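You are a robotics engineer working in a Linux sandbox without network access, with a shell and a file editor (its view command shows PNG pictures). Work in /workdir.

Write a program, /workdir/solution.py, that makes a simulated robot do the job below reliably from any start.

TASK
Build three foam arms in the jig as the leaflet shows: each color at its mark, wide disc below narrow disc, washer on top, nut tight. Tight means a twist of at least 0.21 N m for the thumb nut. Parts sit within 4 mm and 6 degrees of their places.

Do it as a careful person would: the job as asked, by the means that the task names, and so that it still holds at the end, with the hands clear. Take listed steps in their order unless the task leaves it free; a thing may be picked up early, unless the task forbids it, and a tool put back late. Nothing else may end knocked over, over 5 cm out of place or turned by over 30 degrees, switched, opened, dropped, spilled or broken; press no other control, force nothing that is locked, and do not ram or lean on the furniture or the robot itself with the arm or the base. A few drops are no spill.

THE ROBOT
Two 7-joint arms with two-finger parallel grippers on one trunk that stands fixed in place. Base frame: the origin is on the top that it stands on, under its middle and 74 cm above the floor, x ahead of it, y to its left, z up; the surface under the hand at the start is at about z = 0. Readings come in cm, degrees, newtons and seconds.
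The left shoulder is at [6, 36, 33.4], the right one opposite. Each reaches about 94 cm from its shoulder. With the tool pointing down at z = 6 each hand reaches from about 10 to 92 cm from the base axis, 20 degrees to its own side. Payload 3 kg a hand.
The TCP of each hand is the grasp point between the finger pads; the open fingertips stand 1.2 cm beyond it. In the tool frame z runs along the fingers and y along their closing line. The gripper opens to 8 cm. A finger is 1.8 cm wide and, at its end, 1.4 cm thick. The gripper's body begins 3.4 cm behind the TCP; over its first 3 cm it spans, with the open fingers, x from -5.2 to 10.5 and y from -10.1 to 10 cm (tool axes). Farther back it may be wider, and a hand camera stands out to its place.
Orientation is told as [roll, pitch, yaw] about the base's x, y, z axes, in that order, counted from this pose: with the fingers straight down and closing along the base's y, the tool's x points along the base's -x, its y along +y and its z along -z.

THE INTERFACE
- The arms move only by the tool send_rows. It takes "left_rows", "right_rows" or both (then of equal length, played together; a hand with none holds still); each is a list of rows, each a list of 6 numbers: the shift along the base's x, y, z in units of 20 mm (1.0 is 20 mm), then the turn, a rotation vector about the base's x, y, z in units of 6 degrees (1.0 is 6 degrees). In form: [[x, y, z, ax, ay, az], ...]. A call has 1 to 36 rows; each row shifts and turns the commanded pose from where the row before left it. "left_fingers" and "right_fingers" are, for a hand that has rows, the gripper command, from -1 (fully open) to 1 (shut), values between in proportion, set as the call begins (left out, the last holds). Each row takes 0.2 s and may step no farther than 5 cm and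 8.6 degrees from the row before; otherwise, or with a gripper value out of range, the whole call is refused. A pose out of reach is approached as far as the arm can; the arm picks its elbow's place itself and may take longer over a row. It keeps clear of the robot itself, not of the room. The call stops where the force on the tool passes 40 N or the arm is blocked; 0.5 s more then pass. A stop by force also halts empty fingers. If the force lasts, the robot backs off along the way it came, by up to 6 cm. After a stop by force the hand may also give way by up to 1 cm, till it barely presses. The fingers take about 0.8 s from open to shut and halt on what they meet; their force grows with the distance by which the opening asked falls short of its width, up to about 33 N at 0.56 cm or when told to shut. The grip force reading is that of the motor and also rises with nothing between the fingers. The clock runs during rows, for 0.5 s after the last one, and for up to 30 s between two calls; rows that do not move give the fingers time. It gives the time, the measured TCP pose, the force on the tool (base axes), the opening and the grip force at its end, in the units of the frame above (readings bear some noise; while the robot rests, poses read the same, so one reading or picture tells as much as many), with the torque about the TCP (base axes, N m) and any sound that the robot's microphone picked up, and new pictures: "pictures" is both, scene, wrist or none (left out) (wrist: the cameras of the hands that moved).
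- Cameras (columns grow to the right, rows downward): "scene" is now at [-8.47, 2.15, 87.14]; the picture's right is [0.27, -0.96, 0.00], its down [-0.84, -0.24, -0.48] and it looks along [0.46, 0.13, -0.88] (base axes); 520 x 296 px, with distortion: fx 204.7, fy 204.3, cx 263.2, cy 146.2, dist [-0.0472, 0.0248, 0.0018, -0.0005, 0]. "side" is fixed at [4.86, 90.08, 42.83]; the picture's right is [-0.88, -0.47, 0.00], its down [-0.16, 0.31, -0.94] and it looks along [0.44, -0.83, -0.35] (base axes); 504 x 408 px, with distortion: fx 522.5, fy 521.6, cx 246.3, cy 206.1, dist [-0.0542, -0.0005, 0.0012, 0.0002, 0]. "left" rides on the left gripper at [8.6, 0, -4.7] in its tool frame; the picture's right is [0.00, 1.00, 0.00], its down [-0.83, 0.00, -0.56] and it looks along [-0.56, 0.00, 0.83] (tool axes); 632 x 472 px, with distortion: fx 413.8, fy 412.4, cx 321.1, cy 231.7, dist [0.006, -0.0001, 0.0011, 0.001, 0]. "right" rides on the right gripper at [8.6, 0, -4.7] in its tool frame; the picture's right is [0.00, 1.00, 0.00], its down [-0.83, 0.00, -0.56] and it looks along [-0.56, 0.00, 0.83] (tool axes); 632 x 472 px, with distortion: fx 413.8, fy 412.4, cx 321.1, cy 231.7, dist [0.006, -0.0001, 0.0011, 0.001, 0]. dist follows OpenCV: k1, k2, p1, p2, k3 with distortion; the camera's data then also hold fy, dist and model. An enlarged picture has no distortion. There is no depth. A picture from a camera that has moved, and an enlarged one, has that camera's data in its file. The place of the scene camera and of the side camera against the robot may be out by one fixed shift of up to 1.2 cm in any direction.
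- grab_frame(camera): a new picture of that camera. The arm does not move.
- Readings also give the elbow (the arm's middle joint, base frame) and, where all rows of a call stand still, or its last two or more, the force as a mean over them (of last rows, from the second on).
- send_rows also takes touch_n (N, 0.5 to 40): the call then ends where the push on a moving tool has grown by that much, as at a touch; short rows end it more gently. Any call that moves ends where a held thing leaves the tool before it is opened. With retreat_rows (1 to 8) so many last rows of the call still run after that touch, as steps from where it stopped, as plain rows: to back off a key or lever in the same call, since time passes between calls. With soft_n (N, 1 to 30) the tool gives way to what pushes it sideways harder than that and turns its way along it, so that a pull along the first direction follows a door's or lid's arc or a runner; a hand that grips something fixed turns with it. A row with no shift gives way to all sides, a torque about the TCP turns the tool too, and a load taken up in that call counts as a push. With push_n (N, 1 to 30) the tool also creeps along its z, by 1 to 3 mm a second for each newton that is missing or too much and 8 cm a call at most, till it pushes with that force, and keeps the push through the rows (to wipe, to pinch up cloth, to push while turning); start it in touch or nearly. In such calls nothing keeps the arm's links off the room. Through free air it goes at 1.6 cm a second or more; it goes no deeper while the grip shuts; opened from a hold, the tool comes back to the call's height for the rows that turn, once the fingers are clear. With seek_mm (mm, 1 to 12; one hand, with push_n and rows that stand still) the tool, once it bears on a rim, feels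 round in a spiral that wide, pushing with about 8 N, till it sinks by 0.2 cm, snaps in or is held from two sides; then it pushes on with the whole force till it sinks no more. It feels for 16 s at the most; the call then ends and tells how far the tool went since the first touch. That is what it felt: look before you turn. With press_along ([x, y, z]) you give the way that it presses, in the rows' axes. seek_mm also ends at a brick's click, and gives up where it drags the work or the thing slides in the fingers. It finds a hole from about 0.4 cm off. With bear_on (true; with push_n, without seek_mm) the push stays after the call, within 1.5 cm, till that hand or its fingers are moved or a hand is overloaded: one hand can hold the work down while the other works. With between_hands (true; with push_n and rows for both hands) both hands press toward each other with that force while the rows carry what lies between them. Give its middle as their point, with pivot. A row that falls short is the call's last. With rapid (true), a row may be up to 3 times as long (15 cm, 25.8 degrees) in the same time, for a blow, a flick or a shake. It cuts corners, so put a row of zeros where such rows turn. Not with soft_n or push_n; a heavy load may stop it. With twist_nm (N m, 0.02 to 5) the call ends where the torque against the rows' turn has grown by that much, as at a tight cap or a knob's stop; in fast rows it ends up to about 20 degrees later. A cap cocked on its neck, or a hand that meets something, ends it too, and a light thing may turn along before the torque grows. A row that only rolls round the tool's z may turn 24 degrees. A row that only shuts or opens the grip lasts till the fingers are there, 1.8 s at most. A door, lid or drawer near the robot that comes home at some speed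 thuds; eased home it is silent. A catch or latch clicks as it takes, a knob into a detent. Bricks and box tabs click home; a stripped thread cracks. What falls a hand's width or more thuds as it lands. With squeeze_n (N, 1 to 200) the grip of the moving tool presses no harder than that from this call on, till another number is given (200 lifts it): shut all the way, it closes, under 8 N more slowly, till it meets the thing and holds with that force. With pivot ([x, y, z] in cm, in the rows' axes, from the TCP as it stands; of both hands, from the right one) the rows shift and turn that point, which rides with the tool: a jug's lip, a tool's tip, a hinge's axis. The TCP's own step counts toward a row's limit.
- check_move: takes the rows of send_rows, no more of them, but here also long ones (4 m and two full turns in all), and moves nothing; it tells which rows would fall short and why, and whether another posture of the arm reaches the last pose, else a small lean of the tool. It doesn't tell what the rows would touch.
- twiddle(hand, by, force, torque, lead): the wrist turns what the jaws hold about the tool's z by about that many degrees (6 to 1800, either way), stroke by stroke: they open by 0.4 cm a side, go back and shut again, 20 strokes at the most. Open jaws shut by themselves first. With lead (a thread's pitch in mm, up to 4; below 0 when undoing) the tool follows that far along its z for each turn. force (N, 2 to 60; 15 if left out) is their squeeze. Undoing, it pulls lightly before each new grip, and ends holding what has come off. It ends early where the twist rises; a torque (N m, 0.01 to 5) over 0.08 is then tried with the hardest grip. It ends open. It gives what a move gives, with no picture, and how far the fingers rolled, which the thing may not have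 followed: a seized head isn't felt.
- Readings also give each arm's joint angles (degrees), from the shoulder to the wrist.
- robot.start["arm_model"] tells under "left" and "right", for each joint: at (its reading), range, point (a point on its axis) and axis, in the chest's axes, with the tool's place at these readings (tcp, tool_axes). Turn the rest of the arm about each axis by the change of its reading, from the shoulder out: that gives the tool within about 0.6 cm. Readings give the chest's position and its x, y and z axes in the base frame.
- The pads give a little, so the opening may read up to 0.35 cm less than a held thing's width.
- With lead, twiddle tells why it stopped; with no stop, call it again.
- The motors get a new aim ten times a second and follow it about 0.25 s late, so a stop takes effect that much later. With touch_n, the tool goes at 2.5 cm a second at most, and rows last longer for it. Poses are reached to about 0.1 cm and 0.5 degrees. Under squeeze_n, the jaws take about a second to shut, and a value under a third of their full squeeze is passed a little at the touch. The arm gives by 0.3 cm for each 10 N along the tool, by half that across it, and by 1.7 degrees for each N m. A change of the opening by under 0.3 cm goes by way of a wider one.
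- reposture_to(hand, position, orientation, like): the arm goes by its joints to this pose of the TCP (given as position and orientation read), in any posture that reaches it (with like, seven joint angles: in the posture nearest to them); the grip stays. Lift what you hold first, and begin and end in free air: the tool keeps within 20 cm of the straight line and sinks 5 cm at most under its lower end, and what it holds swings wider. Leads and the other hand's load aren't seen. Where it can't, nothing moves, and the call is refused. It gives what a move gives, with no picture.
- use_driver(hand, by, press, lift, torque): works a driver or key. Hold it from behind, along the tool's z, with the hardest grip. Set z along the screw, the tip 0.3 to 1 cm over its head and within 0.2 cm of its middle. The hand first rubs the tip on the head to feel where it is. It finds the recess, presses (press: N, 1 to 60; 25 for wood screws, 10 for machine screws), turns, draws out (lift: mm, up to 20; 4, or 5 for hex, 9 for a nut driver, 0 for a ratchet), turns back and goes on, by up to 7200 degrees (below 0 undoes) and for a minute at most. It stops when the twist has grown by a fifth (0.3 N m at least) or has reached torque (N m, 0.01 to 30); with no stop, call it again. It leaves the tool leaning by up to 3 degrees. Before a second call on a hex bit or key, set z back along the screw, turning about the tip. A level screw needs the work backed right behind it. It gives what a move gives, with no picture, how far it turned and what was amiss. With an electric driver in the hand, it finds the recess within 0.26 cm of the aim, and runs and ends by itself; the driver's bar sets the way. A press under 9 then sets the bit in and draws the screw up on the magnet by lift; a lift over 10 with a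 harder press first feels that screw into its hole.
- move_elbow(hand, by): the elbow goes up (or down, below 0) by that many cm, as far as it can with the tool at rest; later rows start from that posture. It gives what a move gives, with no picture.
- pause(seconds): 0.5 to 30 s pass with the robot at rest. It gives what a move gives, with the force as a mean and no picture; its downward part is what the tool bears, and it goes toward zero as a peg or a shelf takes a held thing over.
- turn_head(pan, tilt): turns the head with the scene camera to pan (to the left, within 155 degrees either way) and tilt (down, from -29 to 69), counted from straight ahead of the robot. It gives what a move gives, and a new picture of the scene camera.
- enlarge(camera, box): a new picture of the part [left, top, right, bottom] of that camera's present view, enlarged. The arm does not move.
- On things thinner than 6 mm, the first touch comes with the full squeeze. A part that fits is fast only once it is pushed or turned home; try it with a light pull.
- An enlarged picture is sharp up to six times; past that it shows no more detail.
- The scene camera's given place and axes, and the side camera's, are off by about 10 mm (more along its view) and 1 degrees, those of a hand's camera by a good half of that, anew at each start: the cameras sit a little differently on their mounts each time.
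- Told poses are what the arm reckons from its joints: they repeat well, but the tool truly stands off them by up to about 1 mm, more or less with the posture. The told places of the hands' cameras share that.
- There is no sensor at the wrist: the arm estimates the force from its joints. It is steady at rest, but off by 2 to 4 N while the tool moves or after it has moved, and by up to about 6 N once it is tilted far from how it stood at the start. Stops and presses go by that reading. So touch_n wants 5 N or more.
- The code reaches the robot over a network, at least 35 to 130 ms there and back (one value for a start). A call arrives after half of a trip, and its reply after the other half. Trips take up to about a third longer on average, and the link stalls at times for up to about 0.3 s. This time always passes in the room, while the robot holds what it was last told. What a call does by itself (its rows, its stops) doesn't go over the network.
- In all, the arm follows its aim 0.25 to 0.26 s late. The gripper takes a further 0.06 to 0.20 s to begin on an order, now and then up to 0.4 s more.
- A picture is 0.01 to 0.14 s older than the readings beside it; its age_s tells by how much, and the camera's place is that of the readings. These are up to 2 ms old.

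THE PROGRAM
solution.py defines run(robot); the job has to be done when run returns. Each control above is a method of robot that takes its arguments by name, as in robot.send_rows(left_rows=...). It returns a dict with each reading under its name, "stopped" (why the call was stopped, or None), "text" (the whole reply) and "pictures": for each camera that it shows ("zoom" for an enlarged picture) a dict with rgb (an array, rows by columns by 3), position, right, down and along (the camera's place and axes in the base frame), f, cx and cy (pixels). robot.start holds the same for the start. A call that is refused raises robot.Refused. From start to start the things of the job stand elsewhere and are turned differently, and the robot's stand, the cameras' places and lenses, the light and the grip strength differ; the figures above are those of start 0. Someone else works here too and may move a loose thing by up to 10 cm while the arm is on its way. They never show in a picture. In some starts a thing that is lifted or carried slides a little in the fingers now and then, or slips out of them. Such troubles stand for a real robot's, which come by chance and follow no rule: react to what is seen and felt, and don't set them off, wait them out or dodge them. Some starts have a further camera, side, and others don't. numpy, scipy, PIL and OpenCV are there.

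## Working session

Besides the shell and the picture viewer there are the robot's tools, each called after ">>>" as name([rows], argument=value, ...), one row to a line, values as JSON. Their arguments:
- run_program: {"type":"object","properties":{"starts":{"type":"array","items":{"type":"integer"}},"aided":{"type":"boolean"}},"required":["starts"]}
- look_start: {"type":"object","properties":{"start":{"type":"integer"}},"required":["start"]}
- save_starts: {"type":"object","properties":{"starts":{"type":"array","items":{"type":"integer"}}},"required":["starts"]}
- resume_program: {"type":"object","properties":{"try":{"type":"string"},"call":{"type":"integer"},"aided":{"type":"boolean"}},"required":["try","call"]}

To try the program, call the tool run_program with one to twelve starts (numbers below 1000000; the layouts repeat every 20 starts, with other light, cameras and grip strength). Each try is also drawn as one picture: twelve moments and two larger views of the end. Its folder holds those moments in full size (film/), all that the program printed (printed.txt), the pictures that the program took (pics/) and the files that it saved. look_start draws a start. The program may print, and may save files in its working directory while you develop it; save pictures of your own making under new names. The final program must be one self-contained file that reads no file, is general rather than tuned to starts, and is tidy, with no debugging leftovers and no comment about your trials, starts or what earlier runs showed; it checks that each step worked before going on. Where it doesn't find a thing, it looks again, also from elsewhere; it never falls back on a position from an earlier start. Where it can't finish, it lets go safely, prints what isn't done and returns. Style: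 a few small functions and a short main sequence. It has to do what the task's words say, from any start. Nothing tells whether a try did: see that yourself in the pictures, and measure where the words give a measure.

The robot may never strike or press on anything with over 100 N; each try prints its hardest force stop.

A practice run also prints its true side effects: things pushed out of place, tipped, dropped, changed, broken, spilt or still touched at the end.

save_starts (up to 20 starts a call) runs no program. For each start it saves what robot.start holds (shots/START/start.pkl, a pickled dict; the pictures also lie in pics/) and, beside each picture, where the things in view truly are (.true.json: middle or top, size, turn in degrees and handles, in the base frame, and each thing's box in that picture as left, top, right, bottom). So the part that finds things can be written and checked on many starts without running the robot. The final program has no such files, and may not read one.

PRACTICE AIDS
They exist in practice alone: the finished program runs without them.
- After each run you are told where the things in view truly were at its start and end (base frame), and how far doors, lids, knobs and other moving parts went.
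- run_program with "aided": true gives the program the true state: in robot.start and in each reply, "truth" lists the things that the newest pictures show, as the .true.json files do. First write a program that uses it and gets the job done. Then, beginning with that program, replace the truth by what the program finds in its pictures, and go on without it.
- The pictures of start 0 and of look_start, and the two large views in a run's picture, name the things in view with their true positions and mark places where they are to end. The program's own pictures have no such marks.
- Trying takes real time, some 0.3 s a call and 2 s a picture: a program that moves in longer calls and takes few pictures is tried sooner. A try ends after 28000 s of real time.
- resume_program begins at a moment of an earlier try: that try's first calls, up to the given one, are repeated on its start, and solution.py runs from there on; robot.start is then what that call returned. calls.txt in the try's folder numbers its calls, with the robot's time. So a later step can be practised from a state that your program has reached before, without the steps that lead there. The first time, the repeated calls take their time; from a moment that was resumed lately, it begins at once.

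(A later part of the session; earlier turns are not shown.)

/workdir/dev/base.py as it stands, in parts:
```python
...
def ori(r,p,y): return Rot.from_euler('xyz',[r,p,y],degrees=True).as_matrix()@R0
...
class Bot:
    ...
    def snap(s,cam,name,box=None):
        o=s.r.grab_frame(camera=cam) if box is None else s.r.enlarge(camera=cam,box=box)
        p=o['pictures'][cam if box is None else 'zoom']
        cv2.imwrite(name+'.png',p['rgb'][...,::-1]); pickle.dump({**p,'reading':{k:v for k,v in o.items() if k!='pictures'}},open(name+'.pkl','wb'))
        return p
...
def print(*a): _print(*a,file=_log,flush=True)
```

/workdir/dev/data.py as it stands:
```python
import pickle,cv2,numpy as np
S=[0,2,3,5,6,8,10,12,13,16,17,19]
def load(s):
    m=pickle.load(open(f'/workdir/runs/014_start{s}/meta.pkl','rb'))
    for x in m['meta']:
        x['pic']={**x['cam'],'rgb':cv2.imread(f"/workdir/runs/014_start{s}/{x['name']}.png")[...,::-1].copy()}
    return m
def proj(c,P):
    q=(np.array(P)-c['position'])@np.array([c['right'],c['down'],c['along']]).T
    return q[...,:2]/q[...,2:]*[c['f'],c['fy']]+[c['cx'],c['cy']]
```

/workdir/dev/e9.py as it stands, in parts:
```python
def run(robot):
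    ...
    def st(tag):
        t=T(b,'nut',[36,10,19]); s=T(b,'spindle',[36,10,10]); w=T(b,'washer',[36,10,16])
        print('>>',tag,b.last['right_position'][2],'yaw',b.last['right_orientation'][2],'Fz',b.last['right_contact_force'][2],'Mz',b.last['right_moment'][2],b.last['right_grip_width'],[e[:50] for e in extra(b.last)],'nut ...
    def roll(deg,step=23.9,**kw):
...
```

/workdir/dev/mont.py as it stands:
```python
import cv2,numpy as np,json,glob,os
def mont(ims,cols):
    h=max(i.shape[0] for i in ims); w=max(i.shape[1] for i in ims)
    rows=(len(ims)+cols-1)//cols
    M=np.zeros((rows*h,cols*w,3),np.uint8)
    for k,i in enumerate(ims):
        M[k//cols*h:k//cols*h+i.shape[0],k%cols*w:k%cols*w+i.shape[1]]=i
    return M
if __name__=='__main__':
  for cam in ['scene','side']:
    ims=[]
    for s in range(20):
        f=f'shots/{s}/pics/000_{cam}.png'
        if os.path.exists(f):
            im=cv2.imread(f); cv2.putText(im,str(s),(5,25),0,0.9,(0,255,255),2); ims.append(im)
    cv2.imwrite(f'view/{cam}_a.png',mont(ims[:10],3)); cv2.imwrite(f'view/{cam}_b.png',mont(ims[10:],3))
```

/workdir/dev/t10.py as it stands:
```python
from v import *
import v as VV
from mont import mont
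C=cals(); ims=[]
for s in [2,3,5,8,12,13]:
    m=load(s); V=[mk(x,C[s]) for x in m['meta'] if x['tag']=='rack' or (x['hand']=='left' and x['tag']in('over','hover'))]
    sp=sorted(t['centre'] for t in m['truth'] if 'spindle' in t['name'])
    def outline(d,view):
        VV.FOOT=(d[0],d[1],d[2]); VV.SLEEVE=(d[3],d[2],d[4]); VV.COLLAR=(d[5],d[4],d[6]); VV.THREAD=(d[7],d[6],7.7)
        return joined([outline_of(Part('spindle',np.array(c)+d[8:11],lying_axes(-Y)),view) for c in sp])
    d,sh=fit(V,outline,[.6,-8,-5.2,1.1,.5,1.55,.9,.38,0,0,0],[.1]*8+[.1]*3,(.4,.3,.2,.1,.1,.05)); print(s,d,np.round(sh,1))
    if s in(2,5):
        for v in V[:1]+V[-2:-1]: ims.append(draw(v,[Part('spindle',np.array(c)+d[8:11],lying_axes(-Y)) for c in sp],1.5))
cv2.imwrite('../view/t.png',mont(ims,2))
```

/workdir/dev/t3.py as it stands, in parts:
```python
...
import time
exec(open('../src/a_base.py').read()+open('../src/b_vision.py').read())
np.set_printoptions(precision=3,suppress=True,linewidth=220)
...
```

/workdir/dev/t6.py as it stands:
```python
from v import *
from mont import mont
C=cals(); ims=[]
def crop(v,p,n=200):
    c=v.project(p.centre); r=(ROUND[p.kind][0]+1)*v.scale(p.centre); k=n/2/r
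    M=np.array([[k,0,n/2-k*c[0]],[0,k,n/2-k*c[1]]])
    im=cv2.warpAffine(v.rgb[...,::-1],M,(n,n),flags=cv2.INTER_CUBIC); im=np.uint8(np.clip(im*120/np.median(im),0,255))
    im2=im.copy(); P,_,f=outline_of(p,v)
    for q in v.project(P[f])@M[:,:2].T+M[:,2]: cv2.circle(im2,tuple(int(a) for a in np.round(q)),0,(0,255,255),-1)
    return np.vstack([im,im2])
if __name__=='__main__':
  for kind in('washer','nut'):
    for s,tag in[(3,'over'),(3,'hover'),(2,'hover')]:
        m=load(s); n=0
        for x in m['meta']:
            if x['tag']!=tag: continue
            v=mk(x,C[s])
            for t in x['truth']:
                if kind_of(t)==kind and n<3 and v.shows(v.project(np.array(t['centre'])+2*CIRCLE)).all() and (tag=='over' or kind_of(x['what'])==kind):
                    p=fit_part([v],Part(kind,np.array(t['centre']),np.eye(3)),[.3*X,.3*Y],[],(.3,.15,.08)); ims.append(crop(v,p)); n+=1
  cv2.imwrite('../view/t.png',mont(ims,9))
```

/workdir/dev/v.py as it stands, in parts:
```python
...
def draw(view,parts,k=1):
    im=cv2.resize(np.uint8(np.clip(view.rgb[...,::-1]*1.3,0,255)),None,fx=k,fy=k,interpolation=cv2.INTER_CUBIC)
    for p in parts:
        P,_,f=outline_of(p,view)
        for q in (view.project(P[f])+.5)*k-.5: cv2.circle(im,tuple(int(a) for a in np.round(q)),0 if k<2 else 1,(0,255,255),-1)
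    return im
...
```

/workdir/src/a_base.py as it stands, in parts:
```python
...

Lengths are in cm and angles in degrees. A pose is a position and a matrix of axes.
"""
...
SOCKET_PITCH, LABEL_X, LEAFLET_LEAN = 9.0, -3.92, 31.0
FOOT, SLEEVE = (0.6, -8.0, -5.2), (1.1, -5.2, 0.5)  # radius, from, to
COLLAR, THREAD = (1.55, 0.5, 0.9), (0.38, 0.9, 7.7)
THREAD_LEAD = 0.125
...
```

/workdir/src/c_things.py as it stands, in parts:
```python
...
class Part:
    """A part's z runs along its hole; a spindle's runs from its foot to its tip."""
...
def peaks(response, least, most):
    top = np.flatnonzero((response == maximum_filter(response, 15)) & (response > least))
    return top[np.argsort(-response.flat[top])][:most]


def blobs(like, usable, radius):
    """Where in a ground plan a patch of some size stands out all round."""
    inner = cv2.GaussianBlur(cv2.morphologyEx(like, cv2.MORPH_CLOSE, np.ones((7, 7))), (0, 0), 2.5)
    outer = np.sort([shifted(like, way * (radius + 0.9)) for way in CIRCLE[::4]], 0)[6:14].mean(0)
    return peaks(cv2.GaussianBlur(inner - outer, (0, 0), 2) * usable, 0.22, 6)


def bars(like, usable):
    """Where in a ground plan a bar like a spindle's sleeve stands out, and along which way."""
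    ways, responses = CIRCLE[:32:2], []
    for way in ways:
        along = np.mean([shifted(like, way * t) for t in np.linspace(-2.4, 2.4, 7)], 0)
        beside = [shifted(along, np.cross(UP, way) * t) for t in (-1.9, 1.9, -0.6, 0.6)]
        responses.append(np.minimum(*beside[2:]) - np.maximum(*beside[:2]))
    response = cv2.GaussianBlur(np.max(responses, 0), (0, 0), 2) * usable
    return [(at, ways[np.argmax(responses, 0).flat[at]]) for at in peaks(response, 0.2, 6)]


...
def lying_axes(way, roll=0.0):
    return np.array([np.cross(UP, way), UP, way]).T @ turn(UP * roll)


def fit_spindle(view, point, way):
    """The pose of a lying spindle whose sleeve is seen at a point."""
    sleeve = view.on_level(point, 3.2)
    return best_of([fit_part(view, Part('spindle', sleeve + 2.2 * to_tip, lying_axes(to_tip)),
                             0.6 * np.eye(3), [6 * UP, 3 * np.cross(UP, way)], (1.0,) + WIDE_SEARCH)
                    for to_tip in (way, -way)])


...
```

View /workdir/view/t.png

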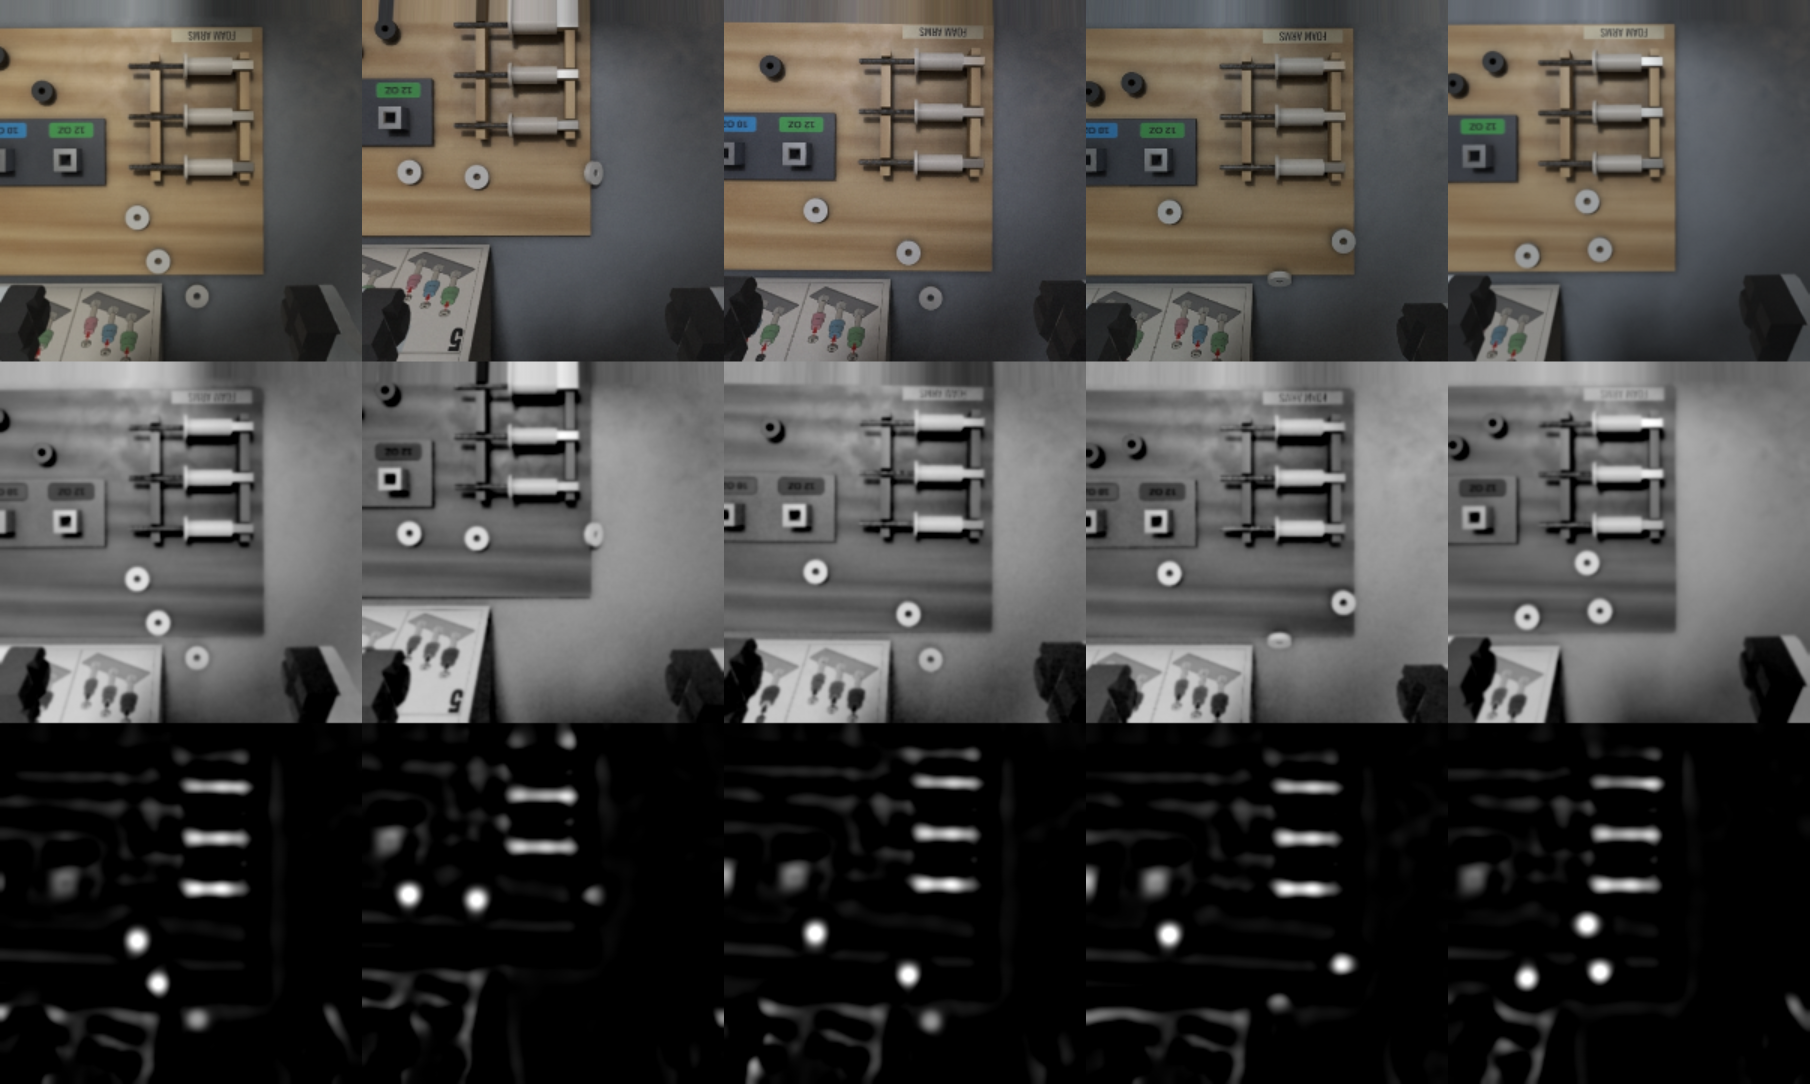

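```bash
cd /workdir/dev; sed -i 's/view.project(P\[f\])/view.project(P[f>0])/' v.py t6.py; sed -i 's/v.project(P\[f\])/v.project(P[f>0])/' t6.py; sed -i 's/ims.append(draw(v,\(.*\),1.5))/ims.append(draw(v,\1,1))/' t10.py; python3 t10.py
```

```text
2 [ 0.54 -7.99 -5.2   1.08  0.51  1.57  0.92  0.36 -0.    0.02  0.14] [0.3 0.9 0.  0.8 0. ]
3 [ 0.55 -8.   -5.22  1.09  0.48  1.58  0.88  0.36 -0.04  0.05  0.16] [0.8 0.7 0.  0.8 0. ]
5 [ 0.57 -7.98 -5.21  1.08  0.46  1.59  0.87  0.39 -0.08 -0.02  0.13] [0.8 0.7 0.  0.8 0. ]
8 [ 0.6  -7.92 -5.17  1.08  0.53  1.59  0.94  0.37 -0.    0.04  0.09] [0.9 0.8 0.  0.  0.6]
12 [ 0.56 -7.97 -5.21  1.1   0.46  1.6   0.88  0.38 -0.01 -0.05  0.09] [0.8 0.8 0.  0.9 0.9]
13 [ 0.67 -7.96 -5.23  1.09  0.46  1.59  0.87  0.36 -0.04 -0.07  0.07] [0.8 0.6 0.  0.  0. ]
```

```bash
cd /workdir; cat dev/e9.py | head -40; python3 - <<'E'
s=open('src/a_base.py').read()
s=s.replace("FOOT, SLEEVE = (0.6, -8.0, -5.2), (1.1, -5.2, 0.5)","FOOT, SLEEVE = (0.57, -8.0, -5.2), (1.09, -5.2, 0.5)").replace("(1.55, 0.5, 0.9), (0.38, 0.9, 7.7)","(1.59, 0.5, 0.9), (0.37, 0.9, 7.7)")
open('src/a_base.py','w').write(s)
s=open('src/c_things.py').read()
s=s.replace("0)[6:14].mean(0)","0)[8:15].mean(0)").replace("* usable, 0.22, 6)","* usable, 0.16, 14)").replace("peaks(response, 0.2, 6)","peaks(response, 0.25, 8)")
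s=s.replace('''Part('spindle', sleeve + 2.2 * to_tip, lying_axes(to_tip)),''','''Part('spindle', sleeve + ahead * to_tip, lying_axes(to_tip)),''').replace("for to_tip in (way, -way)])","for to_tip in (way, -way) for ahead in (1.5, 2.5, 3.5, 4.5)])")
open('src/c_things.py','w').write(s)
import pickle,numpy as np,sys
sys.path.insert(0,'dev'); import os; os.chdir('/tmp')
from base import ori
import builtins
for k in range(0,20,4):
    st=pickle.load(open(f'/workdir/shots/{k}/start.pkl','rb'))
    for h in('left','right'):
        c=st['pictures'][h]; R=ori(*st[h+'_orientation']); builtins.print(k,h,np.round((c['position']-np.array(st[h+'_position']))@R,2),np.round(c['along']@R,2),c['f'],c['rgb'].shape,end=' | ')
    builtins.print()
E
```

```text
def run(robot):
    b=Bot(robot); h='right'; R=ori(0,0,0)
    def st(tag):
        t=T(b,'nut',[36,10,19]); s=T(b,'spindle',[36,10,10]); w=T(b,'washer',[36,10,16])
        print('>>',tag,b.last['right_position'][2],'yaw',b.last['right_orientation'][2],'Fz',b.last['right_contact_force'][2],'Mz',b.last['right_moment'][2],b.last['right_grip_width'],[e[:50] for e in extra(b.last)],'nut',t[2],t[4],'sp',s[1][:2],s[2],'w',w[2],w[4],'t',b.last['clock'])
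    def roll(deg,step=23.9,**kw):
        n=int(np.ceil(abs(deg)/step))
        b.last=robot.send_rows(right_rows=[[0,0,0,*(np.array([0,0,-1])*deg/n/6)]]*n,**kw)
    b.last={**b.last,**robot.grab_frame(camera='side')}
    b.last=robot.send_rows(right_rows=[[0]*6],right_fingers=0.05)
    p,Q=b.pose(h); b.go(h,[35.98,9.9,18.3],Q)
    b.last=robot.send_rows(right_rows=[[0]*6]*2,right_fingers=1,squeeze_n=200); st('shut')
    for i in range(20):
        roll(12,step=3); st('step')
    b.last=robot.send_rows(right_rows=[[0]*6],right_fingers=0.05); st('open')
    roll(-200)
    for tq in (0.3,0.45,0.6):
        b.last=robot.twiddle(hand=h,by=120,force=33,torque=tq,lead=1.25); st('twiddle %s'%tq); print(extra(b.last))Traceback (most recent call last):
  File "<stdin>", line 10, in <module>
ModuleNotFoundError: No module named 'base'
```

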